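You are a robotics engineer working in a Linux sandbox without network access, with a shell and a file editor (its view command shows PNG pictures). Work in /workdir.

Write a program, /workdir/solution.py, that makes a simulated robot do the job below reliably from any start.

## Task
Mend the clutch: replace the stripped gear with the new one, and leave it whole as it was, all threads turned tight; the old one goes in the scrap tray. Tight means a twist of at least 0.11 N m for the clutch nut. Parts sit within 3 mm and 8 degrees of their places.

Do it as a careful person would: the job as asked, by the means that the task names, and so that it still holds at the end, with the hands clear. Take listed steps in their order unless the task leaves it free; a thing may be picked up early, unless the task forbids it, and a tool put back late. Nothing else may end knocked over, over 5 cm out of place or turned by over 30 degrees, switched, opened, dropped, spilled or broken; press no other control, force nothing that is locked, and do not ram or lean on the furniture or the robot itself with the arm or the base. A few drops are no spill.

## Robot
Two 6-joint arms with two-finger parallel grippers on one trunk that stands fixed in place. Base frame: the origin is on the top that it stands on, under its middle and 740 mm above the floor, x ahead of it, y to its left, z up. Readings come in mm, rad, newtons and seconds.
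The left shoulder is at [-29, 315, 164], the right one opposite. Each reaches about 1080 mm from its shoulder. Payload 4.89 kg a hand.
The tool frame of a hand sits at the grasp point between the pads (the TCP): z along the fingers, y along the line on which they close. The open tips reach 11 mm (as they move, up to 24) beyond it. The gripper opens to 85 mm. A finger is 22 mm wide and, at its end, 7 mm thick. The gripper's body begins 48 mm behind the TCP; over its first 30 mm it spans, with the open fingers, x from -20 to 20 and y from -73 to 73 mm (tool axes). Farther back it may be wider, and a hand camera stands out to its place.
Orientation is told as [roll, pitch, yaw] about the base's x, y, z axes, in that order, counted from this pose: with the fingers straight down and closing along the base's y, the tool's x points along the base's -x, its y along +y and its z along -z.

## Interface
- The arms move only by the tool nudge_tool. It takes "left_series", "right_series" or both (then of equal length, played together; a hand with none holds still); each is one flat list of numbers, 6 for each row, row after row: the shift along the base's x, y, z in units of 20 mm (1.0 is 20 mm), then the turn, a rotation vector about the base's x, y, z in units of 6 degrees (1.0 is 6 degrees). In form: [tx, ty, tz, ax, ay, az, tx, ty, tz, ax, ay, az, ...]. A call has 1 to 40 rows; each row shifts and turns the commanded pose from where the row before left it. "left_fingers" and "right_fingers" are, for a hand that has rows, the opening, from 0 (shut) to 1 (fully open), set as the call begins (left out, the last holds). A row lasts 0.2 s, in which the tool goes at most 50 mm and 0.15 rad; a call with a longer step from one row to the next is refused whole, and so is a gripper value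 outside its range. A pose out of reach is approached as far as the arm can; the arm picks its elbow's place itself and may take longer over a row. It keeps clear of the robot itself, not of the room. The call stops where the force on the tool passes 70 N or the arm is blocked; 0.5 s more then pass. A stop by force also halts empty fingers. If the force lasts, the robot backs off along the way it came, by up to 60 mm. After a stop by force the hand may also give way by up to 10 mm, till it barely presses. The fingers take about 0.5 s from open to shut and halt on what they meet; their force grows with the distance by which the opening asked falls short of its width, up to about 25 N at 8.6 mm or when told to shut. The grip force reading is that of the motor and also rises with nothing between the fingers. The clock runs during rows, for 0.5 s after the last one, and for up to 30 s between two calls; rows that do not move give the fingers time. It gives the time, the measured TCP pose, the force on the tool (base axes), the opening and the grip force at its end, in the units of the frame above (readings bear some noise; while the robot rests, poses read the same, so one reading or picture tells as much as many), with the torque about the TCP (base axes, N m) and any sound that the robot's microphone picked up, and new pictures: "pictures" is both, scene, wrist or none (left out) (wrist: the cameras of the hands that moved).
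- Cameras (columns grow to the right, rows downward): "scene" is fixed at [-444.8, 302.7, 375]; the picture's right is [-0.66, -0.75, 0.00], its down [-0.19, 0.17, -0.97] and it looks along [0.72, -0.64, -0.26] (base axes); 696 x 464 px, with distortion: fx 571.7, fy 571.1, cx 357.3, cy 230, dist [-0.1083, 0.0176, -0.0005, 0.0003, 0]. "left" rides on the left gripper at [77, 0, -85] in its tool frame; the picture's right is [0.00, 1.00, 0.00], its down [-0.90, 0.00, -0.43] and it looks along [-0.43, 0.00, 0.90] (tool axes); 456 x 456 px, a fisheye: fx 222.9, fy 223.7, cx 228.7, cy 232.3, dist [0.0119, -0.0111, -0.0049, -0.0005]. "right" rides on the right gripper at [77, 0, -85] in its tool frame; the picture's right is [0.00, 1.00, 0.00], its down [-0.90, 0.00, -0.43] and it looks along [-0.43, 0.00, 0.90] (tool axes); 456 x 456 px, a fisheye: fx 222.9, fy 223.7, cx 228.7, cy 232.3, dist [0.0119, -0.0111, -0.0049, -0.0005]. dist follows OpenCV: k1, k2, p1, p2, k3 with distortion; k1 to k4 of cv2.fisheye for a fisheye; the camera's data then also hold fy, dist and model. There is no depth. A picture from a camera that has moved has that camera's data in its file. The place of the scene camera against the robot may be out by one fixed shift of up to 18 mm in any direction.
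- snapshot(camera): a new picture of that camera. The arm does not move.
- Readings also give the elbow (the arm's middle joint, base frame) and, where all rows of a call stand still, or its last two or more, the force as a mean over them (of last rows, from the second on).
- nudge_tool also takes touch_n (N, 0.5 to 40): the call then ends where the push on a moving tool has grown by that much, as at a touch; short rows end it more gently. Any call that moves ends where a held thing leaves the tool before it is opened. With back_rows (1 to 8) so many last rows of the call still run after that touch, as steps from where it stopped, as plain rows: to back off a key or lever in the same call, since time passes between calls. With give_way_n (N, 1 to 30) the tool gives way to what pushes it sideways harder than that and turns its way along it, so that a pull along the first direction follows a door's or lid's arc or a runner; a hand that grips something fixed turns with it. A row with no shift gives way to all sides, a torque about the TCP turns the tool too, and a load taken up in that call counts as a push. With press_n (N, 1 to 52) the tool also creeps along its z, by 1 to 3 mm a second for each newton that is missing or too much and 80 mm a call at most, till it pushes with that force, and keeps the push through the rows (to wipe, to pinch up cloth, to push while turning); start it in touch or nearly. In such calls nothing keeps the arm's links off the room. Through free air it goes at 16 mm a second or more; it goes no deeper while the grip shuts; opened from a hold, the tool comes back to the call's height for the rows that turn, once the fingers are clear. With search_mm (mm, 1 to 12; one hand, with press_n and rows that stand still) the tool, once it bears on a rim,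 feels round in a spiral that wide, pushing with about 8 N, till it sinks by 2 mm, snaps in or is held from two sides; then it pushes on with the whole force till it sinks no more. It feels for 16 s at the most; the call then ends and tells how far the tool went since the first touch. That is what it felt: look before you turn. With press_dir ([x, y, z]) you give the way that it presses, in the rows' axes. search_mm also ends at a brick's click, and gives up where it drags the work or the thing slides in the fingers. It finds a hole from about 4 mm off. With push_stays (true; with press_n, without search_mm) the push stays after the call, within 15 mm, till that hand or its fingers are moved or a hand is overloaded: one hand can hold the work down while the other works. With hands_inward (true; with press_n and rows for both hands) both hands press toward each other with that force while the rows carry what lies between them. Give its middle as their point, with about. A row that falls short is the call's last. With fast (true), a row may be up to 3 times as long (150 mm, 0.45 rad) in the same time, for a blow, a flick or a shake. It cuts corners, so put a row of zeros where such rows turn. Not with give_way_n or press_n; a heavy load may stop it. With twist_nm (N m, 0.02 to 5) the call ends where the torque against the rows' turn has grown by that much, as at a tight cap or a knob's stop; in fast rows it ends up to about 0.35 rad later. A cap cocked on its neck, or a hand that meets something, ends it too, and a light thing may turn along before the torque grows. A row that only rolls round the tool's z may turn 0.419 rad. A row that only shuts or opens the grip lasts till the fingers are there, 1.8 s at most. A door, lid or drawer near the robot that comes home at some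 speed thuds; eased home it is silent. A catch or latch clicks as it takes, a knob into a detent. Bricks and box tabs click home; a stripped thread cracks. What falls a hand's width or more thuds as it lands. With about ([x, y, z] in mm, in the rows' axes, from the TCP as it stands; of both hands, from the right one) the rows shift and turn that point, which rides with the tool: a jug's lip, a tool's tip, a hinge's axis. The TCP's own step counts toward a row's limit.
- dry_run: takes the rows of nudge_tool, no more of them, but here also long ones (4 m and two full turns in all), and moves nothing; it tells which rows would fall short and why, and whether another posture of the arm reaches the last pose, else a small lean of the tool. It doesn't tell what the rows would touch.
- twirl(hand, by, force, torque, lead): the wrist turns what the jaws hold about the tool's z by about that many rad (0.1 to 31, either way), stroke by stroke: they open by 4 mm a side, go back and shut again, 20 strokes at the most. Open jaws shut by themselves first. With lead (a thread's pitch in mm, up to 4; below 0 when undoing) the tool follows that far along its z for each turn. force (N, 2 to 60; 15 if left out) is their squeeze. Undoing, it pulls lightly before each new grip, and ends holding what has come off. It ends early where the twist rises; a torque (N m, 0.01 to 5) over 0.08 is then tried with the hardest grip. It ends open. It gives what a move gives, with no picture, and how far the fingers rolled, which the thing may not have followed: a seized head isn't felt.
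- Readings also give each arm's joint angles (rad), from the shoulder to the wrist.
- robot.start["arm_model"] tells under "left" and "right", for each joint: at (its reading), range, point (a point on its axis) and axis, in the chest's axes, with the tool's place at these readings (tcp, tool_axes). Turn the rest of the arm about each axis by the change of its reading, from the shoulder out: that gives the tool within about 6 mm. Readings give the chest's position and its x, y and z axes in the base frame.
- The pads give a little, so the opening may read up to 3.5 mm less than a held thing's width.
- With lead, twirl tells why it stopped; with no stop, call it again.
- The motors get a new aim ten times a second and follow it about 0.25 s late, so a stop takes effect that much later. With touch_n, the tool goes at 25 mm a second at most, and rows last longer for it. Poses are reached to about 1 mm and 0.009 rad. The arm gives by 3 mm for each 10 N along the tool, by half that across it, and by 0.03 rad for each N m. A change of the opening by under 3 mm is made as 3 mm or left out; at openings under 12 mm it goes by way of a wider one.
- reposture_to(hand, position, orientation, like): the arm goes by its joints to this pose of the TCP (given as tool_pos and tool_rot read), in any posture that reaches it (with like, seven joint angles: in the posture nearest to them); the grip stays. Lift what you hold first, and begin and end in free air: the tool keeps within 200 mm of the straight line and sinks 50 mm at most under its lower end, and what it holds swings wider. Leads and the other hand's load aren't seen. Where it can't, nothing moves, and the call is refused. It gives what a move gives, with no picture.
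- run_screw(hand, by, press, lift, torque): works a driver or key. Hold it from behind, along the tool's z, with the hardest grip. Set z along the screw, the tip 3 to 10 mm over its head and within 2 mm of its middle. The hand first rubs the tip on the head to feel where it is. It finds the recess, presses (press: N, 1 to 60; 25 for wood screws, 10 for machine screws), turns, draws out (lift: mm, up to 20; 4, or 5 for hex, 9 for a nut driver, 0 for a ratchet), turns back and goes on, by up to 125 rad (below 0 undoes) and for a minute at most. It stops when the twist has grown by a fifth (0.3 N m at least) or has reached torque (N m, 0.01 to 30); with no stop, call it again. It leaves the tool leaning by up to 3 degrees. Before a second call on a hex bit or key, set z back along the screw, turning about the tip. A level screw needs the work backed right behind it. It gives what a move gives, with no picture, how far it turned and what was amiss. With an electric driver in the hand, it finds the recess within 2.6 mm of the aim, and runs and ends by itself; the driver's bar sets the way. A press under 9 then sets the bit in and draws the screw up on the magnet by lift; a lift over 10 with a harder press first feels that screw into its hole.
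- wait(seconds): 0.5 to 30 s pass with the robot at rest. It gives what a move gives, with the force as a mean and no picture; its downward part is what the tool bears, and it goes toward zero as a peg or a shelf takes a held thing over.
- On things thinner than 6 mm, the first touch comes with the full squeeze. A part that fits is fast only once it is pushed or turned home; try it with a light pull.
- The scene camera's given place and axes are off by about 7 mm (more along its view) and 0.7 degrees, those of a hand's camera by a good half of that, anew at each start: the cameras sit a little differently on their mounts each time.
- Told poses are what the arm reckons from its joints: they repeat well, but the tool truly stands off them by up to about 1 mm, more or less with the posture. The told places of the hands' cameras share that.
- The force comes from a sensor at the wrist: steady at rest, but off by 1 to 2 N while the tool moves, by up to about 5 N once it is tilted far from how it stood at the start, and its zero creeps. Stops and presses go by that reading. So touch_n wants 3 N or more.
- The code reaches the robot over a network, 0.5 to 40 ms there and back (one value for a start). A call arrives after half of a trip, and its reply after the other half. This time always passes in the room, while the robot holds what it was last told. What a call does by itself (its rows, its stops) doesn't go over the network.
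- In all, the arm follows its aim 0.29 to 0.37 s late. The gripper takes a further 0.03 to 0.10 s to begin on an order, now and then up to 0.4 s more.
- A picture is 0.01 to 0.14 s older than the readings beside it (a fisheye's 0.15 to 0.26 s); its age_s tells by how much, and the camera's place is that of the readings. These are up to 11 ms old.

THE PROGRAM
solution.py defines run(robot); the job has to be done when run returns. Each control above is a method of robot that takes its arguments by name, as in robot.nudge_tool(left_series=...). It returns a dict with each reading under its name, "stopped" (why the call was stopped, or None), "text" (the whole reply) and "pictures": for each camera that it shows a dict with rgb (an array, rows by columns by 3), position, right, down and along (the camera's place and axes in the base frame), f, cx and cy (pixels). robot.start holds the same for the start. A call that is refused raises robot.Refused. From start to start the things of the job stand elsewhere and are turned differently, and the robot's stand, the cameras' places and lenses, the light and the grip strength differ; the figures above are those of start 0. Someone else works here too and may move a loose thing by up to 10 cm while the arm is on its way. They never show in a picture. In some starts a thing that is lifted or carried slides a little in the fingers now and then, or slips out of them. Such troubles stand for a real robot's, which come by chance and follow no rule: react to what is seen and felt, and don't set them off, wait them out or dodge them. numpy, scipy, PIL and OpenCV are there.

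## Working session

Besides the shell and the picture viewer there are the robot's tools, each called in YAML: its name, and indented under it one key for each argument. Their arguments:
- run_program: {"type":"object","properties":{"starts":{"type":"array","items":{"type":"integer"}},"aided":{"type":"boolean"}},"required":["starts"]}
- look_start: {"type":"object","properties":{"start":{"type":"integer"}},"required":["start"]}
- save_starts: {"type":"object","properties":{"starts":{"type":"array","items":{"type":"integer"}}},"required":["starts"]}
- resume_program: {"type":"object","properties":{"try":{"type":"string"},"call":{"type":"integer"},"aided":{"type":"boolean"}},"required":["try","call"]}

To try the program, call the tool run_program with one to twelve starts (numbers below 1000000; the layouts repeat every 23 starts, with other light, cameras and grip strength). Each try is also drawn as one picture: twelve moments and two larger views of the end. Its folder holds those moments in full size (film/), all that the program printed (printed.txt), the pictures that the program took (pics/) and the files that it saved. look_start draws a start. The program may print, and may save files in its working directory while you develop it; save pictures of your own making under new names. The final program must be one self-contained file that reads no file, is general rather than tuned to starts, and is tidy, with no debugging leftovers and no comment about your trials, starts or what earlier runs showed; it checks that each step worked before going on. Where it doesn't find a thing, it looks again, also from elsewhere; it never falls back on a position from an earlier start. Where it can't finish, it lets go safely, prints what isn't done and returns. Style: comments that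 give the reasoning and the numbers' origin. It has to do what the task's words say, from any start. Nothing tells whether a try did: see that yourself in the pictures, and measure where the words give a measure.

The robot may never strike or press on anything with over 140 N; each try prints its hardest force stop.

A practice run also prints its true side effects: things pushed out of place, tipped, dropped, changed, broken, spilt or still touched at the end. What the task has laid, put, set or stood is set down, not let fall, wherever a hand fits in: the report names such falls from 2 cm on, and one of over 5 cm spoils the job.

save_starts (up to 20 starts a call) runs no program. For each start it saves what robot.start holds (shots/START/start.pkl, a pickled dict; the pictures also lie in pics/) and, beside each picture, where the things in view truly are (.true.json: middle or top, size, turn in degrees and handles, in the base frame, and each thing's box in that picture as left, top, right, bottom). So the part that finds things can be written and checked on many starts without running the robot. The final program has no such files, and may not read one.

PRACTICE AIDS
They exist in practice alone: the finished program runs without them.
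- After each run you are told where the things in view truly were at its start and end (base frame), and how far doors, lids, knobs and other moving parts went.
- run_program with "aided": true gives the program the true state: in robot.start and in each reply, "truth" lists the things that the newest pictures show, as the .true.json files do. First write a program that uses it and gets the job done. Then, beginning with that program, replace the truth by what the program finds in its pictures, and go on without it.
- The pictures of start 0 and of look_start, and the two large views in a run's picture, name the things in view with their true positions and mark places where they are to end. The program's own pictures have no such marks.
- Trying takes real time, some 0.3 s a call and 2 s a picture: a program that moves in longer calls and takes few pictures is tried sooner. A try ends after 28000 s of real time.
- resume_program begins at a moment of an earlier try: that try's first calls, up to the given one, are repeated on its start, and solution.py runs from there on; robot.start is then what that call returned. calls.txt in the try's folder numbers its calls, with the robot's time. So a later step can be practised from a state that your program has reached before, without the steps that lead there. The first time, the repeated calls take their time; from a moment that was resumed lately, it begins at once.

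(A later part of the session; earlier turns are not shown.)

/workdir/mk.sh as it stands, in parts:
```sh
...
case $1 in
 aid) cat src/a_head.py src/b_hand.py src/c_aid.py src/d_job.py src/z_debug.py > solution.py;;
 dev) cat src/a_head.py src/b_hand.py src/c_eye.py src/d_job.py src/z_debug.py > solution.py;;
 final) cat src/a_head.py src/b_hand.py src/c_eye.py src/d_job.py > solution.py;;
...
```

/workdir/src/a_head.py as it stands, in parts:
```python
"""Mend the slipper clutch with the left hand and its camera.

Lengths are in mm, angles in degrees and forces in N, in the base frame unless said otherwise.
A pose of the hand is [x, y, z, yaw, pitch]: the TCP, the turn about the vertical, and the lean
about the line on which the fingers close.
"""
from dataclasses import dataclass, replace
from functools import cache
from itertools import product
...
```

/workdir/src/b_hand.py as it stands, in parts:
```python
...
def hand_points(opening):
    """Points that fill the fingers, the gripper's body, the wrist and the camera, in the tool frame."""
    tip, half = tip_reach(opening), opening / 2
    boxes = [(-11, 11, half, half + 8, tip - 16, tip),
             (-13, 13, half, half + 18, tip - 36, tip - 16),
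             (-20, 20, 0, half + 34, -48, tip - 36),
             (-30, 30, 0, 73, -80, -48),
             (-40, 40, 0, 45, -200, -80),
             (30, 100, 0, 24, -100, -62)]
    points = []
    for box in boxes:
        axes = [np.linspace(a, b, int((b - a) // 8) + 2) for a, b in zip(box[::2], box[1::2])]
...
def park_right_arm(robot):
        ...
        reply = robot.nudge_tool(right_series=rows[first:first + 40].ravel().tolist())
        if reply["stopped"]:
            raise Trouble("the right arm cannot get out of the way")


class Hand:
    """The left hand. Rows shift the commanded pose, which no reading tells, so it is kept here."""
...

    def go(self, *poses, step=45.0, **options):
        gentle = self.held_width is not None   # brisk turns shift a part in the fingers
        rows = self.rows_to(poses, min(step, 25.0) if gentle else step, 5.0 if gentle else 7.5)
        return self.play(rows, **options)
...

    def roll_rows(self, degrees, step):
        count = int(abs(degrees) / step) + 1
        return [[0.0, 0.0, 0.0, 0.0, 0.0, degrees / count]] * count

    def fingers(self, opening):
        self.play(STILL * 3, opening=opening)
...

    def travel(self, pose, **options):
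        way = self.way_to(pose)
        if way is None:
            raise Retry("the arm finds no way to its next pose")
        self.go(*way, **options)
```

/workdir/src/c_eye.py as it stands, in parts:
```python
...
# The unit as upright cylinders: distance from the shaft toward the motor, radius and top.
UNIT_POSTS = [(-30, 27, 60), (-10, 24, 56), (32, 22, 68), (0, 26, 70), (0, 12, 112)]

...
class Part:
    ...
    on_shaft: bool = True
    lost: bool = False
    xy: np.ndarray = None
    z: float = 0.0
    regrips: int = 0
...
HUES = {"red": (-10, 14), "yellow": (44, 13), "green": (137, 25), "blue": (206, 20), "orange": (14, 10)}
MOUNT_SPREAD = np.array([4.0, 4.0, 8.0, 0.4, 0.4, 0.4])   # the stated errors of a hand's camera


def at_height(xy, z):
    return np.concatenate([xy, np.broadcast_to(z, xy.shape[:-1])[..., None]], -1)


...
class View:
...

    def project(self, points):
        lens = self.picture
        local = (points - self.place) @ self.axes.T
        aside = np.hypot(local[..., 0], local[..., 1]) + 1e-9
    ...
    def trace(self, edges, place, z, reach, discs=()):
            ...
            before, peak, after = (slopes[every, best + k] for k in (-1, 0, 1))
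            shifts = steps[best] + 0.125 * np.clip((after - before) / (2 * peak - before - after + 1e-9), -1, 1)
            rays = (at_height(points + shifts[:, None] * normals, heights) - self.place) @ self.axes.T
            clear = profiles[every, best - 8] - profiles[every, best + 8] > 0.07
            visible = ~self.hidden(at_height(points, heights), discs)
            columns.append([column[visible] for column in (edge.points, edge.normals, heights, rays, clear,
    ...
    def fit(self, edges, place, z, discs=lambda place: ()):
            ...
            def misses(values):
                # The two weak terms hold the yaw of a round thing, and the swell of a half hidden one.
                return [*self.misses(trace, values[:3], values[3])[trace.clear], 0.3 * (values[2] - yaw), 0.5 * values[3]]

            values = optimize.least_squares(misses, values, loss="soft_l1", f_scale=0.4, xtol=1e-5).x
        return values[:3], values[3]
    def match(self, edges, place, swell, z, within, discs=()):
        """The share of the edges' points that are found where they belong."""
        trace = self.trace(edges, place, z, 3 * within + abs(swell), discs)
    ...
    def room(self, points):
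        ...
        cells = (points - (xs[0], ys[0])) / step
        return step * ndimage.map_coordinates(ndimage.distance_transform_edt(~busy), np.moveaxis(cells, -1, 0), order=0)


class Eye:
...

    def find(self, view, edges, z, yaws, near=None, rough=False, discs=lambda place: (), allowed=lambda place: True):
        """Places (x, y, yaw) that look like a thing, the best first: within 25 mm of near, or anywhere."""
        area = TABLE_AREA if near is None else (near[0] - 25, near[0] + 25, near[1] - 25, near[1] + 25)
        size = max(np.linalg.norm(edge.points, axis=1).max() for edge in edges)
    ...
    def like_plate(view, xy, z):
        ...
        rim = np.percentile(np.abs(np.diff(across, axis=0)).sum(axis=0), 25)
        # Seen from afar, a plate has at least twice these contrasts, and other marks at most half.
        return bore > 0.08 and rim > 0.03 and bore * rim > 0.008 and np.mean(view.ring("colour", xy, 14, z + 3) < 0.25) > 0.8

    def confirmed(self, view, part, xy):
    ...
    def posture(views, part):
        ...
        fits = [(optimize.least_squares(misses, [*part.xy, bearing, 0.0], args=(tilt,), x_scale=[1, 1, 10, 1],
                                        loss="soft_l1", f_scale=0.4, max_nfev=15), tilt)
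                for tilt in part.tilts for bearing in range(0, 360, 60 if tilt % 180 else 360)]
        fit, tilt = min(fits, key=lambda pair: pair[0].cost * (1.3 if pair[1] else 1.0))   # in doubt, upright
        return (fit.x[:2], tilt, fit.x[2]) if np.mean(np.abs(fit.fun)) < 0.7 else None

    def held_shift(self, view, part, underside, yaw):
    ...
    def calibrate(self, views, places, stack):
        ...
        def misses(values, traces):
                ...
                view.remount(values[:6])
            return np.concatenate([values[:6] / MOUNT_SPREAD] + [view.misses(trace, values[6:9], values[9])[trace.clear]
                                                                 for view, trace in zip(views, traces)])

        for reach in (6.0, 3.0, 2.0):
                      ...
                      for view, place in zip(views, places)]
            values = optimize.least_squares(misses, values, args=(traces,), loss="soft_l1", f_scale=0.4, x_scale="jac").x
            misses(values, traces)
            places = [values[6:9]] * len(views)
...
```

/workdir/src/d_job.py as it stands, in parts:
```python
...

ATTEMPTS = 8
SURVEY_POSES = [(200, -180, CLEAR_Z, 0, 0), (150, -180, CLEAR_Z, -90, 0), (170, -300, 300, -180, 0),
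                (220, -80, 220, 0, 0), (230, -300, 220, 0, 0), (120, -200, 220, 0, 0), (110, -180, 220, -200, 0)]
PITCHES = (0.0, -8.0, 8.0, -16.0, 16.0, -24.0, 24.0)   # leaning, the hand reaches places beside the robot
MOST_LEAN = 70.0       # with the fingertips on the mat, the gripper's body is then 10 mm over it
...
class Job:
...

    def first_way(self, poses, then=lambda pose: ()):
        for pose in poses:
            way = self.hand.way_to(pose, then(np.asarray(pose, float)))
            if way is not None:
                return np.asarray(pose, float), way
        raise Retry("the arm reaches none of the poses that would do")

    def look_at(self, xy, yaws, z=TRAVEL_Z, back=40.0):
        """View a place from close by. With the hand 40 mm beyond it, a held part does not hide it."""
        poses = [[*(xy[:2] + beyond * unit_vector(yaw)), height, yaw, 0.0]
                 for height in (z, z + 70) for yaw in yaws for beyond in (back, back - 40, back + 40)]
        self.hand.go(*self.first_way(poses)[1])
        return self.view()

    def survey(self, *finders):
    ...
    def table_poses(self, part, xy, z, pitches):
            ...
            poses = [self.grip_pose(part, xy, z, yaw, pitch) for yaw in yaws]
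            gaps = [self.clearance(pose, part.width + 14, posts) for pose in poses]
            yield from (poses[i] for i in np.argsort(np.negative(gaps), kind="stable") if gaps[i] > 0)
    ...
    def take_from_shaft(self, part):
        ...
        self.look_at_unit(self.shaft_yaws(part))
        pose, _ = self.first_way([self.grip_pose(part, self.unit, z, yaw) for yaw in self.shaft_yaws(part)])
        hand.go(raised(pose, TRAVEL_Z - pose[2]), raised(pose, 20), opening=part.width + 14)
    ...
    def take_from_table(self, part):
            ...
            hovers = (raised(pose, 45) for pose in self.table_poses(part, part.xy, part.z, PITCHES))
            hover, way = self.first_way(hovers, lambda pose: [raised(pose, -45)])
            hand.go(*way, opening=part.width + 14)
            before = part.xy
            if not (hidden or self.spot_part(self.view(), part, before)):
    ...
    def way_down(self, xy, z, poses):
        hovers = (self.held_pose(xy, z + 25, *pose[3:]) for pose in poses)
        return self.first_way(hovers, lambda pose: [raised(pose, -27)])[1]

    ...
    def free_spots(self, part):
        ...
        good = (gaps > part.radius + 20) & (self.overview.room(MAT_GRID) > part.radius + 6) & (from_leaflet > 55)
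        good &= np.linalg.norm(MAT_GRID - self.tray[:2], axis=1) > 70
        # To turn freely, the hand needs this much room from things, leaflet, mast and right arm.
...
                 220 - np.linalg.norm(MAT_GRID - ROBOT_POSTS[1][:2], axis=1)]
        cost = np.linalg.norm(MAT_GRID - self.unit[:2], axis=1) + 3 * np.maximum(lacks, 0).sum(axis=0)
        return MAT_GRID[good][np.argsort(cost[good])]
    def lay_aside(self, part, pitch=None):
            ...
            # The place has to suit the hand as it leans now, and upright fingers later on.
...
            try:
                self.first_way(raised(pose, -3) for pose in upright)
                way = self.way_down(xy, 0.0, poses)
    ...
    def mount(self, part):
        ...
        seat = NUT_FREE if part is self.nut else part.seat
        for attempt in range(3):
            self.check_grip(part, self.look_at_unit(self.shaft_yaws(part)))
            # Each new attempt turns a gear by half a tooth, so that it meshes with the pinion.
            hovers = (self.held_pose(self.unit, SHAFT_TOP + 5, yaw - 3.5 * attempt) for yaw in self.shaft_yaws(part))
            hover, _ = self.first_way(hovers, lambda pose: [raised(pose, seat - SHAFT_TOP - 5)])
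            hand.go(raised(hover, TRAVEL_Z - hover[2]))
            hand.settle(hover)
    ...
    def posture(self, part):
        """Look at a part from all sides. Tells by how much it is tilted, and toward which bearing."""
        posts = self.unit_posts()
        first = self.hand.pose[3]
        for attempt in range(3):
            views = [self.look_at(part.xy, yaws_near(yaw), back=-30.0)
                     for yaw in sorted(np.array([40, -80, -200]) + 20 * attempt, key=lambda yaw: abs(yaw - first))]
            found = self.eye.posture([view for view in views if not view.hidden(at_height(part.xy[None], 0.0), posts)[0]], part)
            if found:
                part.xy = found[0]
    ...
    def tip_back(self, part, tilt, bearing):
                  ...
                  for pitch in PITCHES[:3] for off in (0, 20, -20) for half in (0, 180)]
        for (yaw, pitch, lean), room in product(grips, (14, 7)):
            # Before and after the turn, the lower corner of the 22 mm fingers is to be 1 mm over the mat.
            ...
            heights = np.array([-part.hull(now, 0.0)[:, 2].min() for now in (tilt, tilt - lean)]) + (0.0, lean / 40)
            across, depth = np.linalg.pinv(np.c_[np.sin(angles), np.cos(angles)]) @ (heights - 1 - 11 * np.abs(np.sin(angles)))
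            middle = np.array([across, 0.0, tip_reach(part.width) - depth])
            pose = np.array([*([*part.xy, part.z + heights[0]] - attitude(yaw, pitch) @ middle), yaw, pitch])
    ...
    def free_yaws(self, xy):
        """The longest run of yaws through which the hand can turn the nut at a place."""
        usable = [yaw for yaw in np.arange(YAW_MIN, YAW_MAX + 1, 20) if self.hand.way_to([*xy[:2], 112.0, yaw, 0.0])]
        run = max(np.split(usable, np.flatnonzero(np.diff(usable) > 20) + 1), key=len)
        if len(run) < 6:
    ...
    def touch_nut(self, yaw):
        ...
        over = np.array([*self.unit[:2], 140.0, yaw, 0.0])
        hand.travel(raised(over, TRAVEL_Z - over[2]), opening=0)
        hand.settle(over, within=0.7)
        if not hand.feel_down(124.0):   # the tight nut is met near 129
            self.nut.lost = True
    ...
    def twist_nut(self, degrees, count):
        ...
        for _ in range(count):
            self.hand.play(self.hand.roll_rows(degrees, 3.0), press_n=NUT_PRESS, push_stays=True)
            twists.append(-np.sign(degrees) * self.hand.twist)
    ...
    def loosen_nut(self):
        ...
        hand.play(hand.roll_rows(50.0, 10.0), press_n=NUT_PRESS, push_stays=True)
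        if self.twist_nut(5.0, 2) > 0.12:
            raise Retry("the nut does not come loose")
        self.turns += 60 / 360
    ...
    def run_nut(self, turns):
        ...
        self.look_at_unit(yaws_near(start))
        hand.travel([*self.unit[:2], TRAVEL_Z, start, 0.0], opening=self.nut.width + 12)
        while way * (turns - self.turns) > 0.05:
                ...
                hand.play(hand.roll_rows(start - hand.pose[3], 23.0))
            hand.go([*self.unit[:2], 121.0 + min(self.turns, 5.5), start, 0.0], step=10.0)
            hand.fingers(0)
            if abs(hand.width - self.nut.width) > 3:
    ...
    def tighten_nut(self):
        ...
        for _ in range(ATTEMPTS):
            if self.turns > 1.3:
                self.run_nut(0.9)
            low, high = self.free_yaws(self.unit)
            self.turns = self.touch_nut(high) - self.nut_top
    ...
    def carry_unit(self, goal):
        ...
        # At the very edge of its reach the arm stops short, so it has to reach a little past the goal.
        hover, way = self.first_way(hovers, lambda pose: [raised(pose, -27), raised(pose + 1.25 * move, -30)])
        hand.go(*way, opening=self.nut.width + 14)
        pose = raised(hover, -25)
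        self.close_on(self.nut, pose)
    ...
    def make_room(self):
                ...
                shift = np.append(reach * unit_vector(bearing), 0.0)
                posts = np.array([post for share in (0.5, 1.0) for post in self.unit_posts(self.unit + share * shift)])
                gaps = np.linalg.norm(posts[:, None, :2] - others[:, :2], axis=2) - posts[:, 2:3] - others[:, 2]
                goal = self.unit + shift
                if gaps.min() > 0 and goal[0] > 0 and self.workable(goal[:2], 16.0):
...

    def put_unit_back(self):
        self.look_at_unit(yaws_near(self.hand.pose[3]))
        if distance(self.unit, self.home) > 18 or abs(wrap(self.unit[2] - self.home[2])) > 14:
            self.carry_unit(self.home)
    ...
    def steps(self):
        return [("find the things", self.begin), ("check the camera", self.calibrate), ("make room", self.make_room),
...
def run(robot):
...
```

```bash
cd /workdir && python - <<'E'
def sub(f,a,b,n=1):
    s=open(f).read(); assert s.count(a)>=1,(f,a); assert n!=1 or s.count(a)==1,(f,a,s.count(a)); open(f,'w').write(s.replace(a,b))
A,H,E,J='src/a_head.py','src/b_hand.py','src/c_eye.py','src/d_job.py'
sub(A,'''"""Mend the slipper clutch with the left hand and its camera.

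''','''"""Mend the slipper clutch with the left hand and its camera.

The clutch is a stack on the upright shaft of a loose drive unit: gear, pressure plate, spring and
nut. The hand undoes the nut, lays nut, spring and plate aside, sets the stripped gear in the tray,
stacks the new gear and the rest as the leaflet shows, and turns the nut tight. Each thing is
measured anew just before it is touched, and each step is confirmed by grip width, touch or twist.

''')
# ---- hand
sub(H,'''    tip, half = tip_reach(opening), opening / 2
    boxes = [(-11, 11, half, half + 8, tip - 16, tip),
             (-13, 13, half, half + 18, tip - 36, tip - 16),
             (-20, 20, 0, half + 34, -48, tip - 36),
             (-30, 30, 0, 73, -80, -48),
             (-40, 40, 0, 45, -200, -80),
             (30, 100, 0, 24, -100, -62)]
''','''    tip, half = tip_reach(opening), opening / 2
    # Spans in x, y and z of one half of the hand, from the gripper's stated sizes, rounded up.
    boxes = [(-11, 11, half, half + 8, tip - 16, tip),         # fingertip
             (-13, 13, half, half + 18, tip - 36, tip - 16),   # finger
             (-20, 20, 0, half + 34, -48, tip - 36),           # knuckles
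             (-30, 30, 0, 73, -80, -48),                       # body
             (-40, 40, 0, 45, -200, -80),                      # wrist
             (30, 100, 0, 24, -100, -62)]                      # camera
''')
sub(H,'''    def go(self, *poses, step=45.0, **options):
''','''    def go(self, *poses, step=45.0, **options):
        """Move through the poses, in rows a little under the limits of 50 mm and 8.6 degrees."""
''')
sub(H,'''    def roll_rows(self, degrees, step):
        count = int(abs(degrees) / step) + 1
        return [[0.0, 0.0, 0.0, 0.0, 0.0, degrees / count]] * count

''','')
sub(H,'''@cache
''','''def roll_rows(degrees, step=23.0):
    """Rows that turn the upright hand about its own axis, which may go by up to 24 degrees a row."""
    count = int(abs(degrees) / step) + 1
    return [[0.0, 0.0, 0.0, 0.0, 0.0, degrees / count]] * count


@cache
''')
sub(J,"self.hand.roll_rows(","roll_rows(",0); sub(J,"hand.roll_rows(","roll_rows(",0); sub(J,", 23.0)",")",0)
sub(H,'''    def travel(self, pose, **options):
        way = self.way_to(pose)
        if way is None:
            raise Retry("the arm finds no way to its next pose")
        self.go(*way, **options)
''','''    def first_way(self, poses, then=lambda pose: ()):
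        """The way to the first of the poses that can be reached; that pose is its last."""
        for pose in poses:
            way = self.way_to(pose, then(np.asarray(pose, float)))
            if way is not None:
                return way
        raise Retry("the arm reaches none of the poses that would do")

    def travel(self, poses, then=lambda pose: (), **options):
        """Go to the first of the poses that can be reached, and tell which it is."""
        way = self.first_way(poses, then)
        self.go(*way, **options)
        return way[-1]
''')
s=open(J).read(); a=s.index('    def first_way(self'); b=s.index('    def look_at(self'); open(J,'w').write(s[:a]+s[b:])
sub(J,"self.hand.go(*self.first_way(poses)[1])","self.hand.travel(poses)")
sub(J,"pose, _ = self.first_way([self.grip_pose(part, self.unit, z, yaw) for yaw in self.shaft_yaws(part)])","pose = hand.first_way(self.grip_pose(part, self.unit, z, yaw) for yaw in self.shaft_yaws(part))[-1]")
sub(J,'''            hover, way = self.first_way(hovers, lambda pose: [raised(pose, -45)])
            hand.go(*way, opening=part.width + 14)
''','''            hover = hand.travel(hovers, lambda pose: [raised(pose, -45)], opening=part.width + SPARE)
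''')
sub(J,"return self.first_way(hovers, lambda pose: [raised(pose, -27)])[1]","return self.hand.first_way(hovers, lambda pose: [raised(pose, -27)])")
sub(J,'''            poses, upright = (list(self.table_poses(part, xy, 0.0, [lean]))[:4] for lean in (pitch, 0.0))
            try:
                self.first_way(''','''            poses, upright = (list(self.table_poses(part, xy, 0.0, [lean]))[:4] for lean in (pitch, 0.0))
            try:
                self.hand.first_way(''')
sub(J,'''            hovers = (self.held_pose(self.unit, SHAFT_TOP + 5, yaw - 3.5 * attempt) for yaw in self.shaft_yaws(part))
            hover, _ = self.first_way(hovers, lambda pose: [raised(pose, seat - SHAFT_TOP - 5)])
''','''            yaws = np.array(self.shaft_yaws(part)) - 3.5 * attempt
            hovers = (self.held_pose(self.unit, SHAFT_TOP + 5, yaw) for yaw in yaws)
            hover = hand.first_way(hovers, lambda pose: [raised(pose, seat - SHAFT_TOP - 5)])[-1]
''')
sub(J,'''        hover, way = self.first_way(hovers, lambda pose: [raised(pose, -27), raised(pose + 1.25 * move, -30)])
        hand.go(*way, opening=self.nut.width + 14)
''','''        hover = hand.travel(hovers, lambda pose: [raised(pose, -27), raised(pose + 1.25 * move, -30)],
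                            opening=self.nut.width + SPARE)
''')
sub(J,"hand.travel(raised(over, TRAVEL_Z - over[2]), opening=0)","hand.travel([raised(over, TRAVEL_Z - over[2])], opening=0)")
sub(J,"hand.travel([*self.unit[:2], TRAVEL_Z, start, 0.0], opening=self.nut.width + 12)","hand.travel([[*self.unit[:2], TRAVEL_Z, start, 0.0]], opening=self.nut.width + 12)")
sub(J,".width + 14",".width + SPARE",0); sub(J,"product(grips, (14, 7))","product(grips, (SPARE, SPARE / 2))")
sub(J,'''ATTEMPTS = 8
''','''ATTEMPTS = 8
SPARE = 14.0           # the fingers open by this much more than a part is wide: 7 mm a side
# From the first of these the camera has the whole mat in view; the others see behind things.
''')
# ---- eye
sub(E,'''UNIT_POSTS = [(-30, 27, 60), (-10, 24, 56), (32, 22, 68), (0, 26, 70), (0, 12, 112)]''',
'''UNIT_POSTS = [(-30, 27, 60), (-10, 24, 56), (32, 22, 68), (0, 26, 70), (0, 12, 112)]''')
sub(E,'''    lost: bool = False
    xy: np.ndarray = None
''','''    lost: bool = False   # it got away from the fingers, so on_shaft is only a guess
    xy: np.ndarray = None   # where it lies when it is off the shaft, if that is known
''')
sub(E,'''MOUNT_SPREAD = np.array([4.0, 4.0, 8.0, 0.4, 0.4, 0.4])   # the stated errors of a hand's camera''','''MOUNT_SPREAD = np.array([4.0, 4.0, 8.0, 0.4, 0.4, 0.4])   # the stated errors of a hand's camera, mm and degrees''')
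sub(E,'''    def project(self, points):
        lens''','''    def project(self, points):
        """OpenCV's fisheye model. Its polynomial turns back past the picture's rim, at 1.3 rad."""
        lens''')
sub(E,'''            shifts = steps[best] + 0.125 * np.clip((after - before) / (2 * peak - before - after + 1e-9), -1, 1)
''','''            # A parabola through three steps places the peak between them.
            shifts = steps[best] + 0.125 * np.clip((after - before) / (2 * peak - before - after + 1e-9), -1, 1)
''')
sub(E,'''[every, best + 8] > 0.07
''','''[every, best + 8] > 0.07   # above the grain
''')
sub(E,'''                return [*self.misses(trace, values[:3], values[3])[trace.clear], 0.3 * (values[2] - yaw), 0.5 * values[3]]
''','''                return [*self.misses(trace, values[:3], values[3])[trace.clear],
                        0.3 * (values[2] - yaw), 0.5 * values[3]]
''')
sub(E,'''        """The share of the edges' points that are found where they belong."""''','''        """The share of the edges' points that are found where they belong; a missing edge counts doubly."""''')
sub(E,'''        return step * ndimage.map_coordinates(ndimage.distance_transform_edt(~busy), np.moveaxis(cells, -1, 0), order=0)
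''','''        return step * ndimage.map_coordinates(ndimage.distance_transform_edt(~busy), cells.T, order=0)
''')
sub(E,'''    def find(self, view, edges, z, yaws, near=None, rough=False, discs=lambda place: (), allowed=lambda place: True):
''','''    def find(self, view, edges, z, yaws, near=None, rough=False,
             discs=lambda place: (), allowed=lambda place: True):
''')
sub(E,'''        # Seen from afar, a plate has at least twice these contrasts, and other marks at most half.
        return bore > 0.08 and rim > 0.03 and bore * rim > 0.008 and np.mean(view.ring("colour", xy, 14, z + 3) < 0.25) > 0.8
''','''        grey = np.mean(view.ring("colour", xy, 14, z + 3) < 0.25) > 0.8
        # These limits are half of the contrasts that the plate keeps when it is seen from afar.
        return grey and bore > 0.08 and rim > 0.03 and bore * rim > 0.008
''')
sub(E,'''            return np.concatenate([values[:6] / MOUNT_SPREAD] + [view.misses(trace, values[6:9], values[9])[trace.clear]
                                                                 for view, trace in zip(views, traces)])
''','''            seen = [view.misses(trace, values[6:9], values[9])[trace.clear] for view, trace in zip(views, traces)]
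            return np.concatenate([values[:6] / MOUNT_SPREAD, *seen])
''')
sub(E,'''            values = optimize.least_squares(misses, values, args=(traces,), loss="soft_l1", f_scale=0.4, x_scale="jac").x
''','''            values = optimize.least_squares(misses, values, args=(traces,), x_scale="jac", **ROBUST).x
''')
sub(E,'loss="soft_l1", f_scale=0.4, xtol=1e-5','xtol=1e-5, **ROBUST')
sub(E,'loss="soft_l1", f_scale=0.4, max_nfev=15','max_nfev=15, **ROBUST')
sub(E,'''

def at_height(''','''ROBUST = {"loss": "soft_l1", "f_scale": 0.4}   # misses of over 0.4 mm, or half a pixel, count less


def at_height(''')
sub(E,'''        return (fit.x[:2], tilt, fit.x[2]) if np.mean(np.abs(fit.fun)) < 0.7 else None
''','''        return (fit.x[:2], tilt, fit.x[2]) if np.mean(np.abs(fit.fun)) < 0.7 else None   # within a pixel
''')
# ---- job
sub(J,'''        lacks = [part.radius + 50 - gaps, 70 - from_leaflet, 175 - np.linalg.norm(MAT_GRID - ROBOT_POSTS[0][:2], axis=1),
                 220 - np.linalg.norm(MAT_GRID - ROBOT_POSTS[1][:2], axis=1)]
''','''        from_mast, from_arm = (np.linalg.norm(MAT_GRID - post[:2], axis=1) for post in ROBOT_POSTS)
        lacks = [part.radius + 50 - gaps, 70 - from_leaflet, 175 - from_mast, 220 - from_arm]
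''')
sub(J,'''        good &= np.linalg.norm(MAT_GRID - self.tray[:2], axis=1) > 70
''','''        good &= np.linalg.norm(MAT_GRID - self.tray[:2], axis=1) > 70   # half the tray's diagonal
''')
sub(J,'''        posts = self.unit_posts()
        first = self.hand.pose[3]
        for attempt in range(3):
            views = [self.look_at(part.xy, yaws_near(yaw), back=-30.0)
                     for yaw in sorted(np.array([40, -80, -200]) + 20 * attempt, key=lambda yaw: abs(yaw - first))]
            found = self.eye.posture([view for view in views if not view.hidden(at_height(part.xy[None], 0.0), posts)[0]], part)
''','''        for attempt in range(3):
            yaws = sorted(np.array([40, -80, -200]) + 20 * attempt, key=lambda yaw: abs(yaw - self.hand.pose[3]))
            views = [self.look_at(part.xy, yaws_near(yaw), back=-30.0) for yaw in yaws]
            foot = at_height(part.xy[None], 0.0)
            found = self.eye.posture([view for view in views if not view.hidden(foot, self.unit_posts())[0]], part)
''')
sub(J,'''            across, depth = np.linalg.pinv(np.c_[np.sin(angles), np.cos(angles)]) @ (heights - 1 - 11 * np.abs(np.sin(angles)))
''','''            over_tips = heights - 1 - 11 * np.abs(np.sin(angles))
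            across, depth = np.linalg.pinv(np.c_[np.sin(angles), np.cos(angles)]) @ over_tips
''')
sub(J,'''        usable = [yaw for yaw in np.arange(YAW_MIN, YAW_MAX + 1, 20) if self.hand.way_to([*xy[:2], 112.0, yaw, 0.0])]
''','''        # A press of 48 N sets the aim 15 mm under the height at which the fingers meet the nut.
        usable = [yaw for yaw in yaws_near(YAW_MIN) if self.hand.way_to([*xy[:2], 112.0, yaw, 0.0])]
''')
sub(J,"# the tight nut is met near 129","# the tight nut's top is at 105, and the tips reach 24 beyond the TCP")
sub(J,'''            hand.go([*self.unit[:2], 121.0 + min(self.turns, 5.5), start, 0.0], step=10.0)
''','''            # The pads take the knurled rim, which rises by 1 mm with each turn.
            hand.go([*self.unit[:2], 121.0 + min(self.turns, 5.5), start, 0.0], step=10.0)
''')
sub(J,'''        if self.twist_nut(5.0, 2) > 0.12:
''','''        if self.twist_nut(5.0, 2) > 0.12:   # half of the twist at which the tips slip on a fast nut
''')
sub(J,'''            if self.turns > 1.3:
                self.run_nut(0.9)
''','''            # Gripped strokes would spin the whole unit once the nut seats, so they stop a turn short.
            if self.turns > 1.3:
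                self.run_nut(0.9)
''')
sub(J,'''                gaps = np.linalg.norm(posts[:, None, :2] - others[:, :2], axis=2) - posts[:, 2:3] - others[:, 2]
''','''                gaps = np.linalg.norm(posts[:, None, :2] - others[:, :2], axis=2) - posts[:, 2:3] - others[:, 2]
''')
sub(J,'''                posts = np.array([post for share in (0.5, 1.0) for post in self.unit_posts(self.unit + share * shift)])
''','''                posts = np.vstack([self.unit_posts(self.unit + share * shift) for share in (0.5, 1.0)])
''')
sub(J,'''    def put_unit_back(self):
''','''    def put_unit_back(self):
        """Carry it back if it is off by more than about 40 percent of the 5 cm and 30 degrees allowed."""
''')
sub(J,'''        return [("find the things", self.begin), ("check the camera", self.calibrate), ("make room", self.make_room),
                ("loosen the nut", self.loosen_nut),
''','''        return [("move the right arm aside", park_right_arm, self.robot), ("find the things", self.begin),
                ("check the camera", self.calibrate), ("make room", self.make_room),
                ("loosen the nut", self.loosen_nut),
''')
sub(J,'''        park_right_arm(robot)
''','')
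sub(J,'''    except (Trouble, robot.Refused) as why:
        print(f"Stopped, as {why}. Not done: {'; '.join(step[0] for step in steps)}.")
''','''    except Exception as why:   # whatever went wrong, the hand must not stay gripping or pressing
        print(f"Stopped: {why}. Not done: {'; '.join(step[0] for step in steps)}.")
''')
sub(J,'print(f"The hand could not get clear, as {why}.")','print(f"The hand could not get clear: {why}.")')
E
./mk.sh final; awk 'length>118{print FILENAME":"FNR": "length}' src/[abcd]_*.py | grep -v c_aid; grep -n "first_way\|travel(" src/d_job.py | cut -c1-150; sed -n '/def recover/,$p' src/d_job.py
```

```text
56:        self.hand.travel(poses)
223:        pose = hand.first_way(self.grip_pose(part, self.unit, z, yaw) for yaw in self.shaft_yaws(part))[-1]
247:            hover = hand.travel(hovers, lambda pose: [raised(pose, -45)], opening=part.width + SPARE)
292:        return self.hand.first_way(hovers, lambda pose: [raised(pose, -27)])
324:                self.hand.first_way(raised(pose, -3) for pose in upright)
381:            hover = hand.first_way(hovers, lambda pose: [raised(pose, seat - SHAFT_TOP - 5)])[-1]
475:        hand.travel([raised(over, TRAVEL_Z - over[2])], opening=0)
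515:        hand.travel([[*self.unit[:2], TRAVEL_Z, start, 0.0]], opening=self.nut.width + 12)
570:        hover = hand.travel(hovers, lambda pose: [raised(pose, -27), raised(pose + 1.25 * move, -30)],
    def recover(self):
        """Get the hand empty and free, and find out anew where the unit and the tray are."""
        hand, part = self.hand, self.carried
        if part and hand.held_width:
            hand.rise(TRAVEL_Z, step=5.0)
            self.lay_aside(part)
        else:
            if part:   # it has slipped out; over the shaft it has most likely slid back down
                self.carried, part.lost, part.on_shaft = None, True, distance(hand.position, self.unit) < 6
            hand.fingers(hand.width + 10)
            hand.rise(TRAVEL_Z, step=15.0)
        self.find_things()

    def persist(self, step, *arguments):
        for attempt in range(ATTEMPTS):
            try:
                if attempt:
                    self.recover()
                return step(*arguments)
            except Retry as why:
                print(f"{why}; trying again")
        raise Trouble("trying again did not help")

    def let_go(self):
        hand = self.hand
        if self.carried and hand.held_width:
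            try:
                hand.rise(TRAVEL_Z, step=5.0)
                self.lay_aside(self.carried)
            except Trouble:
                hand.feel_down(20.0, step=3.0)
        hand.fingers(hand.width + 10)
        hand.rise(CLEAR_Z, step=15.0)

    def begin(self):
        self.hand.rise(CLEAR_Z)
        self.find_things(self.new_gear)

    def steps(self):
        return [("move the right arm aside", park_right_arm, self.robot), ("find the things", self.begin),
                ("check the camera", self.calibrate), ("make room", self.make_room),
                ("loosen the nut", self.loosen_nut),
                *((f"take off the {part.name}", self.take_off, part)
                  for part in (self.nut, self.spring, self.plate, self.old_gear)),
                *((f"put on the {part.name}", self.put_on, part)
                  for part in (self.new_gear, self.plate, self.spring, self.nut)),
                ("tighten the nut", self.tighten_nut), ("put the unit back", self.put_unit_back),
                ("see that the stripped gear is in the tray", self.check_scrap)]


def run(robot):
    job = Job(robot)
    steps = job.steps()
    try:
        while steps:
            job.persist(*steps[0][1:])
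            steps.pop(0)
        print("The clutch is mended.")
    except Exception as why:   # whatever went wrong, the hand must not stay gripping or pressing
        print(f"Stopped: {why}. Not done: {'; '.join(step[0] for step in steps)}.")
        try:
            job.let_go()
        except (Trouble, robot.Refused) as why:
            print(f"The hand could not get clear: {why}.")
```

```bash
cd /workdir && python - <<'E'
def sub(f,a,b,n=1):
    s=open(f).read(); assert s.count(a)>=1,(f,a); assert n!=1 or s.count(a)==1,(f,a,s.count(a)); open(f,'w').write(s.replace(a,b))
A,H,E,J='src/a_head.py','src/b_hand.py','src/c_eye.py','src/d_job.py'
sub(E,'''"""The share of the edges' points that are found where they belong; a missing edge counts doubly."""''','''"""The share of the edges' points that are found where they belong. No edge may be missing wholly."""''')
sub(H,'''        if reply["stopped"]:
            raise Trouble("the right arm cannot get out of the way")
''','''        if reply["stopped"]:
            break
    if distance(reply["right_tool_pos"], path[-1]) > 150:
        raise Trouble("the right arm cannot get out of the way")
''')
E
cat > lint.py <<'E'
import ast,builtins,symtable,re
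src=open('/workdir/solution.py').read(); t=ast.parse(src)
top=symtable.symtable(src,'s','exec'); defined={s.get_name() for s in top.get_symbols() if s.is_assigned() or s.is_imported()}
def walk(tb):
    for s in tb.get_symbols():
        if s.is_global() and s.is_referenced() and s.get_name() not in defined and not hasattr(builtins,s.get_name()): print('undefined',s.get_name(),tb.get_name())
    for c in tb.get_children(): walk(c)
walk(top)
names=[n.name for n in ast.walk(t) if isinstance(n,(ast.FunctionDef,ast.ClassDef))]+list(defined)
for n in set(names):
    if len(re.findall(r'\b'+n+r'\b',src))<2: print('unused',n)
attrs={n.attr for n in ast.walk(t) if isinstance(n,ast.Attribute) and isinstance(n.value,ast.Name) and n.value.id in('self','hand','job','view','part')}
known=set(names)|{n.attr for n in ast.walk(t) if isinstance(n,ast.Attribute) and isinstance(n.ctx,ast.Store)}|{n.target.id for n in ast.walk(t) if isinstance(n,ast.AnnAssign)}
print('unknown attrs',attrs-known)
E
./mk.sh final; python lint.py; ./mk.sh dev
```

```text
unknown attrs set()
```

run_program:
  starts: [70,71,72,73,74,75,76,77,78,79,80,81]
  aided: true

```text
start 70: the program ran to its end; ended at 593 s after 456 calls; force stops 0; side effects: none; picture: runs/035_start70/film.png
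truly, at the start (base frame, mm): drive unit middle [136.0, -205.0, 51.0], turned -86.0 degrees; new gear middle [161.0, -327.0, 17.0], turned -110.0 degrees; pressure plate middle [136.0, -207.0, 71.0], turned -86.0 degrees; clutch spring middle [136.0, -207.0, 85.0], turned -86.0 degrees; clutch nut middle [136.0, -207.0, 98.0], turned -86.0 degrees; stripped gear middle [136.0, -207.0, 62.0], turned -86.0 degrees; scrap tray top [150.0, -25.0, 4.0], turned -90.0 degrees; leaflet middle [329.0, -108.0, 133.0], turned -82.0 degrees; gear stand middle [161.0, -327.0, 9.0], turned -110.0 degrees; scrap tray middle [150.0, -25.0, 11.0], turned -90.0 degrees
truly, at the end (base frame, mm): drive unit middle [138.0, -209.0, 51.0], turned -86.0 degrees; new gear middle [138.0, -212.0, 61.0], turned -81.0 degrees; pressure plate middle [139.0, -211.0, 71.0], turned -66.0 degrees; clutch nut middle [139.0, -211.0, 98.0], turned -3.0 degrees; stripped gear middle [150.0, -25.0, 8.0], turned -2.0 degrees; scrap tray top [150.0, -25.0, 4.0], turned -90.0 degrees; leaflet middle [329.0, -108.0, 133.0], turned -82.0 degrees; gear stand middle [160.0, -327.0, 9.0], turned -110.0 degrees; scrap tray middle [150.0, -25.0, 11.0], turned -90.0 degrees
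the clutch spring has slid in the fingers; trying again
The clutch is mended.

start 71: the program ran to its end; ended at 626 s after 441 calls; force stops 0; side effects: none; picture: runs/035_start71/film.png
truly, at the start (base frame, mm): drive unit middle [127.0, -161.0, 51.0], turned -94.0 degrees; new gear middle [163.0, -313.0, 17.0], turned -127.0 degrees; pressure plate middle [127.0, -163.0, 71.0], turned -94.0 degrees; clutch spring middle [127.0, -163.0, 85.0], turned -94.0 degrees; clutch nut middle [127.0, -163.0, 98.0], turned -94.0 degrees; stripped gear middle [127.0, -163.0, 62.0], turned -94.0 degrees; scrap tray top [200.0, -25.0, 4.0], turned -90.0 degrees; leaflet middle [377.0, -142.0, 133.0], turned -89.0 degrees; gear stand middle [163.0, -313.0, 9.0], turned -127.0 degrees; scrap tray middle [200.0, -25.0, 11.0], turned -90.0 degrees
truly, at the end (base frame, mm): drive unit middle [131.0, -164.0, 51.0], turned -97.0 degrees; new gear middle [130.0, -165.0, 61.0], turned -49.0 degrees; pressure plate middle [130.0, -165.0, 71.0], turned -118.0 degrees; clutch spring middle [130.0, -166.0, 85.0], turned -57.0 degrees; clutch nut middle [131.0, -166.0, 98.0], turned -38.0 degrees; stripped gear middle [200.0, -25.0, 8.0], turned -175.0 degrees; scrap tray top [200.0, -25.0, 4.0], turned -90.0 degrees; leaflet middle [377.0, -142.0, 133.0], turned -89.0 degrees; gear stand middle [163.0, -312.0, 9.0], turned -127.0 degrees; scrap tray middle [200.0, -25.0, 11.0], turned -90.0 degrees
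the fingers did not find the pressure plate; trying again
The clutch is mended.

start 72: the program ran to its end; ended at 578 s after 403 calls; force stops 0; side effects: none; picture: runs/035_start72/film.png
truly, at the start (base frame, mm): drive unit middle [202.0, -177.0, 51.0], turned -53.0 degrees; new gear middle [150.0, -311.0, 17.0], turned -90.0 degrees; pressure plate middle [203.0, -178.0, 71.0], turned -53.0 degrees; clutch spring middle [203.0, -178.0, 85.0], turned -53.0 degrees; clutch nut middle [203.0, -178.0, 98.0], turned -53.0 degrees; stripped gear middle [203.0, -178.0, 62.0], turned -53.0 degrees; scrap tray top [59.0, -200.0, 4.0], turned 160.0 degrees; leaflet middle [376.0, -154.0, 133.0], turned -89.0 degrees; gear stand middle [150.0, -311.0, 9.0], turned -90.0 degrees
truly, at the end (base frame, mm): drive unit middle [205.0, -177.0, 51.0], turned -51.0 degrees; new gear middle [206.0, -178.0, 61.0], turned -147.0 degrees; pressure plate middle [206.0, -178.0, 71.0], turned -102.0 degrees; clutch nut middle [206.0, -178.0, 98.0], turned 18.0 degrees; stripped gear middle [59.0, -200.0, 8.0], turned 5.0 degrees; scrap tray top [59.0, -200.0, 4.0], turned 160.0 degrees; leaflet middle [376.0, -154.0, 133.0], turned -89.0 degrees; scrap tray middle [59.0, -200.0, 11.0], turned 160.0 degrees; gear stand middle [150.0, -311.0, 9.0], turned -90.0 degrees
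The clutch is mended.

start 73: the program ran to its end; ended at 558 s after 402 calls; force stops 0; side effects: none; picture: runs/035_start73/film.png
truly, at the start (base frame, mm): drive unit middle [252.0, -166.0, 51.0], turned -66.0 degrees; new gear middle [229.0, -344.0, 17.0], turned -69.0 degrees; pressure plate middle [253.0, -168.0, 71.0], turned -66.0 degrees; clutch spring middle [253.0, -168.0, 85.0], turned -66.0 degrees; clutch nut middle [253.0, -168.0, 98.0], turned -66.0 degrees; stripped gear middle [253.0, -168.0, 62.0], turned -66.0 degrees; scrap tray top [113.0, -177.0, 4.0], turned -58.0 degrees; leaflet middle [419.0, -182.0, 133.0], turned -91.0 degrees; gear stand middle [229.0, -344.0, 9.0], turned -69.0 degrees
truly, at the end (base frame, mm): drive unit middle [259.0, -170.0, 51.0], turned -69.0 degrees; new gear middle [259.0, -172.0, 61.0], turned -144.0 degrees; pressure plate middle [259.0, -172.0, 71.0], turned -65.0 degrees; clutch spring middle [260.0, -173.0, 85.0], turned 2.0 degrees; clutch nut middle [260.0, -172.0, 98.0], turned 13.0 degrees; stripped gear middle [115.0, -176.0, 8.0], turned -3.0 degrees; scrap tray top [113.0, -177.0, 4.0], turned -58.0 degrees; leaflet middle [419.0, -182.0, 133.0], turned -91.0 degrees; scrap tray middle [113.0, -177.0, 11.0], turned -58.0 degrees; gear stand middle [229.0, -344.0, 9.0], turned -69.0 degrees
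The clutch is mended.

start 74: the program ran to its end; ended at 575 s after 409 calls; force stops 0; side effects: none; picture: runs/035_start74/film.png
truly, at the start (base frame, mm): drive unit middle [80.0, -130.0, 51.0], turned -100.0 degrees; new gear middle [131.0, -280.0, 17.0], turned -69.0 degrees; pressure plate middle [79.0, -132.0, 71.0], turned -100.0 degrees; clutch spring middle [79.0, -132.0, 85.0], turned -100.0 degrees; clutch nut middle [79.0, -132.0, 98.0], turned -100.0 degrees; stripped gear middle [79.0, -132.0, 62.0], turned -100.0 degrees; scrap tray top [205.0, -142.0, 4.0], turned 103.0 degrees; leaflet middle [416.0, -260.0, 133.0], turned -90.0 degrees; scrap tray middle [205.0, -142.0, 11.0], turned 103.0 degrees; gear stand middle [131.0, -280.0, 9.0], turned -69.0 degrees
truly, at the end (base frame, mm): drive unit middle [81.0, -136.0, 51.0], turned -106.0 degrees; new gear middle [81.0, -138.0, 61.0], turned -15.0 degrees; pressure plate middle [81.0, -138.0, 71.0], turned -100.0 degrees; clutch spring middle [81.0, -138.0, 85.0], turned -95.0 degrees; clutch nut middle [81.0, -138.0, 98.0], turned 13.0 degrees; stripped gear middle [204.0, -143.0, 8.0], turned -175.0 degrees; scrap tray top [205.0, -142.0, 4.0], turned 103.0 degrees; scrap tray middle [205.0, -142.0, 11.0], turned 103.0 degrees; leaflet middle [416.0, -260.0, 133.0], turned -90.0 degrees; gear stand middle [131.0, -280.0, 9.0], turned -69.0 degrees
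The clutch is mended.

start 75: the program ran to its end; ended at 556 s after 413 calls; force stops 0; side effects: none; picture: runs/035_start75/film.png
truly, at the start (base frame, mm): drive unit middle [58.0, -182.0, 51.0], turned -126.0 degrees; new gear middle [192.0, -312.0, 17.0], turned -103.0 degrees; pressure plate middle [57.0, -183.0, 71.0], turned -126.0 degrees; clutch nut middle [57.0, -183.0, 98.0], turned -126.0 degrees; stripped gear middle [57.0, -183.0, 62.0], turned -126.0 degrees; scrap tray top [200.0, -25.0, 4.0], turned -90.0 degrees; leaflet middle [395.0, -129.0, 133.0], turned -99.0 degrees; scrap tray middle [200.0, -25.0, 11.0], turned -90.0 degrees; gear stand middle [192.0, -312.0, 9.0], turned -103.0 degrees
truly, at the end (base frame, mm): drive unit middle [60.0, -186.0, 51.0], turned -125.0 degrees; new gear middle [59.0, -188.0, 61.0], turned -53.0 degrees; pressure plate middle [59.0, -188.0, 71.0], turned -126.0 degrees; clutch nut middle [59.0, -188.0, 98.0], turned -46.0 degrees; stripped gear middle [200.0, -24.0, 8.0], turned -175.0 degrees; scrap tray top [200.0, -25.0, 4.0], turned -90.0 degrees; leaflet middle [395.0, -129.0, 133.0], turned -99.0 degrees; gear stand middle [192.0, -312.0, 9.0], turned -103.0 degrees; scrap tray middle [200.0, -25.0, 11.0], turned -90.0 degrees
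The clutch is mended.

start 76: the program ran to its end; ended at 4 s after 2 calls; force stops 1, the hardest at 110 N; side effects: none; picture: runs/035_start76/film.png
truly, at the start (base frame, mm): drive unit middle [184.0, -173.0, 51.0], turned -165.0 degrees; new gear middle [98.0, -297.0, 17.0], turned -75.0 degrees; pressure plate middle [182.0, -173.0, 71.0], turned -165.0 degrees; clutch nut middle [182.0, -173.0, 98.0], turned -165.0 degrees; stripped gear middle [182.0, -173.0, 62.0], turned -165.0 degrees; scrap tray top [200.0, -25.0, 4.0], turned -90.0 degrees; leaflet middle [387.0, -241.0, 133.0], turned -96.0 degrees; scrap tray middle [200.0, -25.0, 11.0], turned -90.0 degrees
truly, at the end (base frame, mm): drive unit middle [184.0, -173.0, 51.0], turned -165.0 degrees; new gear middle [98.0, -297.0, 17.0], turned -75.0 degrees; pressure plate middle [182.0, -173.0, 71.0], turned -165.0 degrees; clutch nut middle [182.0, -173.0, 98.0], turned -165.0 degrees; stripped gear middle [182.0, -173.0, 62.0], turned -165.0 degrees; scrap tray top [200.0, -25.0, 4.0], turned -90.0 degrees; leaflet middle [387.0, -241.0, 133.0], turned -96.0 degrees; scrap tray middle [200.0, -25.0, 11.0], turned -90.0 degrees
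Stopped: the right arm cannot get out of the way. Not done: move the right arm aside; find the things; check the camera; make room; loosen the nut; take off the clutch nut; take off the clutch spring; take off the pressure plate; take off the stripped gear; put on the new gear; put on the pressure plate; put on the clutch spring; put on the clutch nut; tighten the nut; put the unit back; see that the stripped gear is in the tray.

start 77: the program ran to its end; ended at 599 s after 516 calls; force stops 0; side effects: none; picture: runs/035_start77/film.png
truly, at the start (base frame, mm): drive unit middle [5.0, -154.0, 51.0], turned -70.0 degrees; new gear middle [30.0, -270.0, 17.0], turned -101.0 degrees; pressure plate middle [5.0, -155.0, 71.0], turned -70.0 degrees; clutch spring middle [5.0, -155.0, 85.0], turned -70.0 degrees; clutch nut middle [5.0, -155.0, 98.0], turned -70.0 degrees; stripped gear middle [5.0, -155.0, 62.0], turned -70.0 degrees; scrap tray top [205.0, -205.0, 4.0], turned -158.0 degrees; leaflet middle [379.0, -240.0, 133.0], turned -90.0 degrees; scrap tray middle [205.0, -205.0, 11.0], turned -158.0 degrees; yellow plug middle [130.0, 203.0, 5.0], turned -90.0 degrees
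truly, at the end (base frame, mm): drive unit middle [3.0, -154.0, 51.0], turned -70.0 degrees; new gear middle [4.0, -156.0, 61.0], turned 139.0 degrees; pressure plate middle [4.0, -156.0, 71.0], turned -76.0 degrees; clutch spring middle [4.0, -156.0, 85.0], turned -128.0 degrees; clutch nut middle [4.0, -156.0, 98.0], turned -73.0 degrees; stripped gear middle [206.0, -203.0, 8.0], turned 5.0 degrees; scrap tray top [205.0, -205.0, 4.0], turned -158.0 degrees; leaflet middle [379.0, -240.0, 133.0], turned -90.0 degrees; scrap tray middle [205.0, -205.0, 11.0], turned -158.0 degrees; gear stand middle [30.0, -270.0, 9.0], turned -101.0 degrees
the part slipped out of the fingers; trying again
The clutch is mended.

start 78: the program ran to its end; ended at 566 s after 404 calls; force stops 0; side effects: none; picture: runs/035_start78/film.png
truly, at the start (base frame, mm): drive unit middle [138.0, -167.0, 51.0], turned -27.0 degrees; new gear middle [150.0, -300.0, 17.0], turned -74.0 degrees; pressure plate middle [140.0, -168.0, 71.0], turned -27.0 degrees; clutch spring middle [140.0, -168.0, 85.0], turned -27.0 degrees; clutch nut middle [140.0, -168.0, 98.0], turned -27.0 degrees; stripped gear middle [140.0, -168.0, 62.0], turned -27.0 degrees; scrap tray top [150.0, -25.0, 4.0], turned -90.0 degrees; leaflet middle [352.0, -238.0, 133.0], turned -86.0 degrees; scrap tray middle [150.0, -25.0, 11.0], turned -90.0 degrees; gear stand middle [150.0, -300.0, 9.0], turned -74.0 degrees
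truly, at the end (base frame, mm): drive unit middle [139.0, -170.0, 51.0], turned -25.0 degrees; new gear middle [140.0, -170.0, 61.0], turned -105.0 degrees; pressure plate middle [140.0, -171.0, 71.0], turned -5.0 degrees; clutch spring middle [141.0, -170.0, 85.0], turned -90.0 degrees; clutch nut middle [140.0, -171.0, 98.0], turned 58.0 degrees; stripped gear middle [150.0, -26.0, 8.0], turned 5.0 degrees; scrap tray top [150.0, -25.0, 4.0], turned -90.0 degrees; leaflet middle [352.0, -238.0, 133.0], turned -86.0 degrees; gear stand middle [150.0, -300.0, 9.0], turned -74.0 degrees; scrap tray middle [150.0, -25.0, 11.0], turned -90.0 degrees
The clutch is mended.

start 79: the program ran to its end; ended at 5 s after 2 calls; force stops 1, the hardest at 85 N; side effects: none; picture: runs/035_start79/film.png
truly, at the start (base frame, mm): drive unit middle [162.0, -200.0, 51.0], turned -85.0 degrees; new gear middle [34.0, -288.0, 17.0], turned -60.0 degrees; pressure plate middle [163.0, -202.0, 71.0], turned -85.0 degrees; clutch spring middle [163.0, -202.0, 85.0], turned -85.0 degrees; clutch nut middle [163.0, -202.0, 98.0], turned -85.0 degrees; stripped gear middle [163.0, -202.0, 62.0], turned -85.0 degrees; scrap tray top [150.0, -25.0, 4.0], turned -90.0 degrees; leaflet middle [375.0, -140.0, 133.0], turned -84.0 degrees; scrap tray middle [150.0, -25.0, 11.0], turned -90.0 degrees
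truly, at the end (base frame, mm): drive unit middle [162.0, -200.0, 51.0], turned -85.0 degrees; new gear middle [34.0, -288.0, 17.0], turned -60.0 degrees; pressure plate middle [163.0, -202.0, 71.0], turned -85.0 degrees; clutch nut middle [163.0, -202.0, 98.0], turned -85.0 degrees; stripped gear middle [163.0, -202.0, 62.0], turned -85.0 degrees; scrap tray top [150.0, -25.0, 4.0], turned -90.0 degrees; leaflet middle [375.0, -140.0, 133.0], turned -84.0 degrees; scrap tray middle [150.0, -25.0, 11.0], turned -90.0 degrees
Stopped: the right arm cannot get out of the way. Not done: move the right arm aside; find the things; check the camera; make room; loosen the nut; take off the clutch nut; take off the clutch spring; take off the pressure plate; take off the stripped gear; put on the new gear; put on the pressure plate; put on the clutch spring; put on the clutch nut; tighten the nut; put the unit back; see that the stripped gear is in the tray.

start 80: the program ran to its end; ended at 558 s after 404 calls; force stops 0; side effects: none; picture: runs/035_start80/film.png
truly, at the start (base frame, mm): drive unit middle [213.0, -169.0, 51.0], turned -135.0 degrees; new gear middle [162.0, -318.0, 17.0], turned -122.0 degrees; pressure plate middle [212.0, -170.0, 71.0], turned -135.0 degrees; clutch spring middle [212.0, -170.0, 85.0], turned -135.0 degrees; clutch nut middle [212.0, -170.0, 98.0], turned -135.0 degrees; stripped gear middle [212.0, -170.0, 62.0], turned -135.0 degrees; scrap tray top [200.0, -25.0, 4.0], turned -90.0 degrees; leaflet middle [405.0, -135.0, 133.0], turned -92.0 degrees; gear stand middle [162.0, -318.0, 9.0], turned -122.0 degrees; scrap tray middle [200.0, -25.0, 11.0], turned -90.0 degrees
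truly, at the end (base frame, mm): drive unit middle [216.0, -174.0, 51.0], turned -142.0 degrees; new gear middle [214.0, -175.0, 61.0], turned -88.0 degrees; pressure plate middle [214.0, -176.0, 71.0], turned -140.0 degrees; clutch spring middle [214.0, -176.0, 85.0], turned -124.0 degrees; clutch nut middle [214.0, -176.0, 98.0], turned -64.0 degrees; stripped gear middle [201.0, -24.0, 8.0], turned -175.0 degrees; scrap tray top [200.0, -25.0, 4.0], turned -90.0 degrees; leaflet middle [405.0, -135.0, 133.0], turned -92.0 degrees; gear stand middle [162.0, -318.0, 9.0], turned -122.0 degrees; scrap tray middle [200.0, -25.0, 11.0], turned -90.0 degrees
The clutch is mended.

start 81: the program ran to its end; ended at 576 s after 406 calls; force stops 0; side effects: none; picture: runs/035_start81/film.png
truly, at the start (base frame, mm): drive unit middle [60.0, -130.0, 51.0], turned -74.0 degrees; new gear middle [253.0, -245.0, 17.0], turned -124.0 degrees; pressure plate middle [60.0, -131.0, 71.0], turned -74.0 degrees; clutch spring middle [60.0, -131.0, 85.0], turned -74.0 degrees; clutch nut middle [60.0, -131.0, 98.0], turned -74.0 degrees; stripped gear middle [60.0, -131.0, 62.0], turned -74.0 degrees; scrap tray top [238.0, -102.0, 4.0], turned 98.0 degrees; leaflet middle [429.0, -190.0, 133.0], turned -90.0 degrees; scrap tray middle [238.0, -102.0, 11.0], turned 98.0 degrees; gear stand middle [253.0, -245.0, 9.0], turned -124.0 degrees
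truly, at the end (base frame, mm): drive unit middle [63.0, -131.0, 51.0], turned -74.0 degrees; new gear middle [63.0, -132.0, 61.0], turned 158.0 degrees; pressure plate middle [63.0, -132.0, 71.0], turned -74.0 degrees; clutch nut middle [63.0, -132.0, 98.0], turned -24.0 degrees; stripped gear middle [240.0, -103.0, 8.0], turned 4.0 degrees; scrap tray top [238.0, -102.0, 4.0], turned 98.0 degrees; leaflet middle [429.0, -190.0, 133.0], turned -90.0 degrees; scrap tray middle [238.0, -102.0, 11.0], turned 98.0 degrees; gear stand middle [253.0, -245.0, 9.0], turned -124.0 degrees
The clutch is mended.
```

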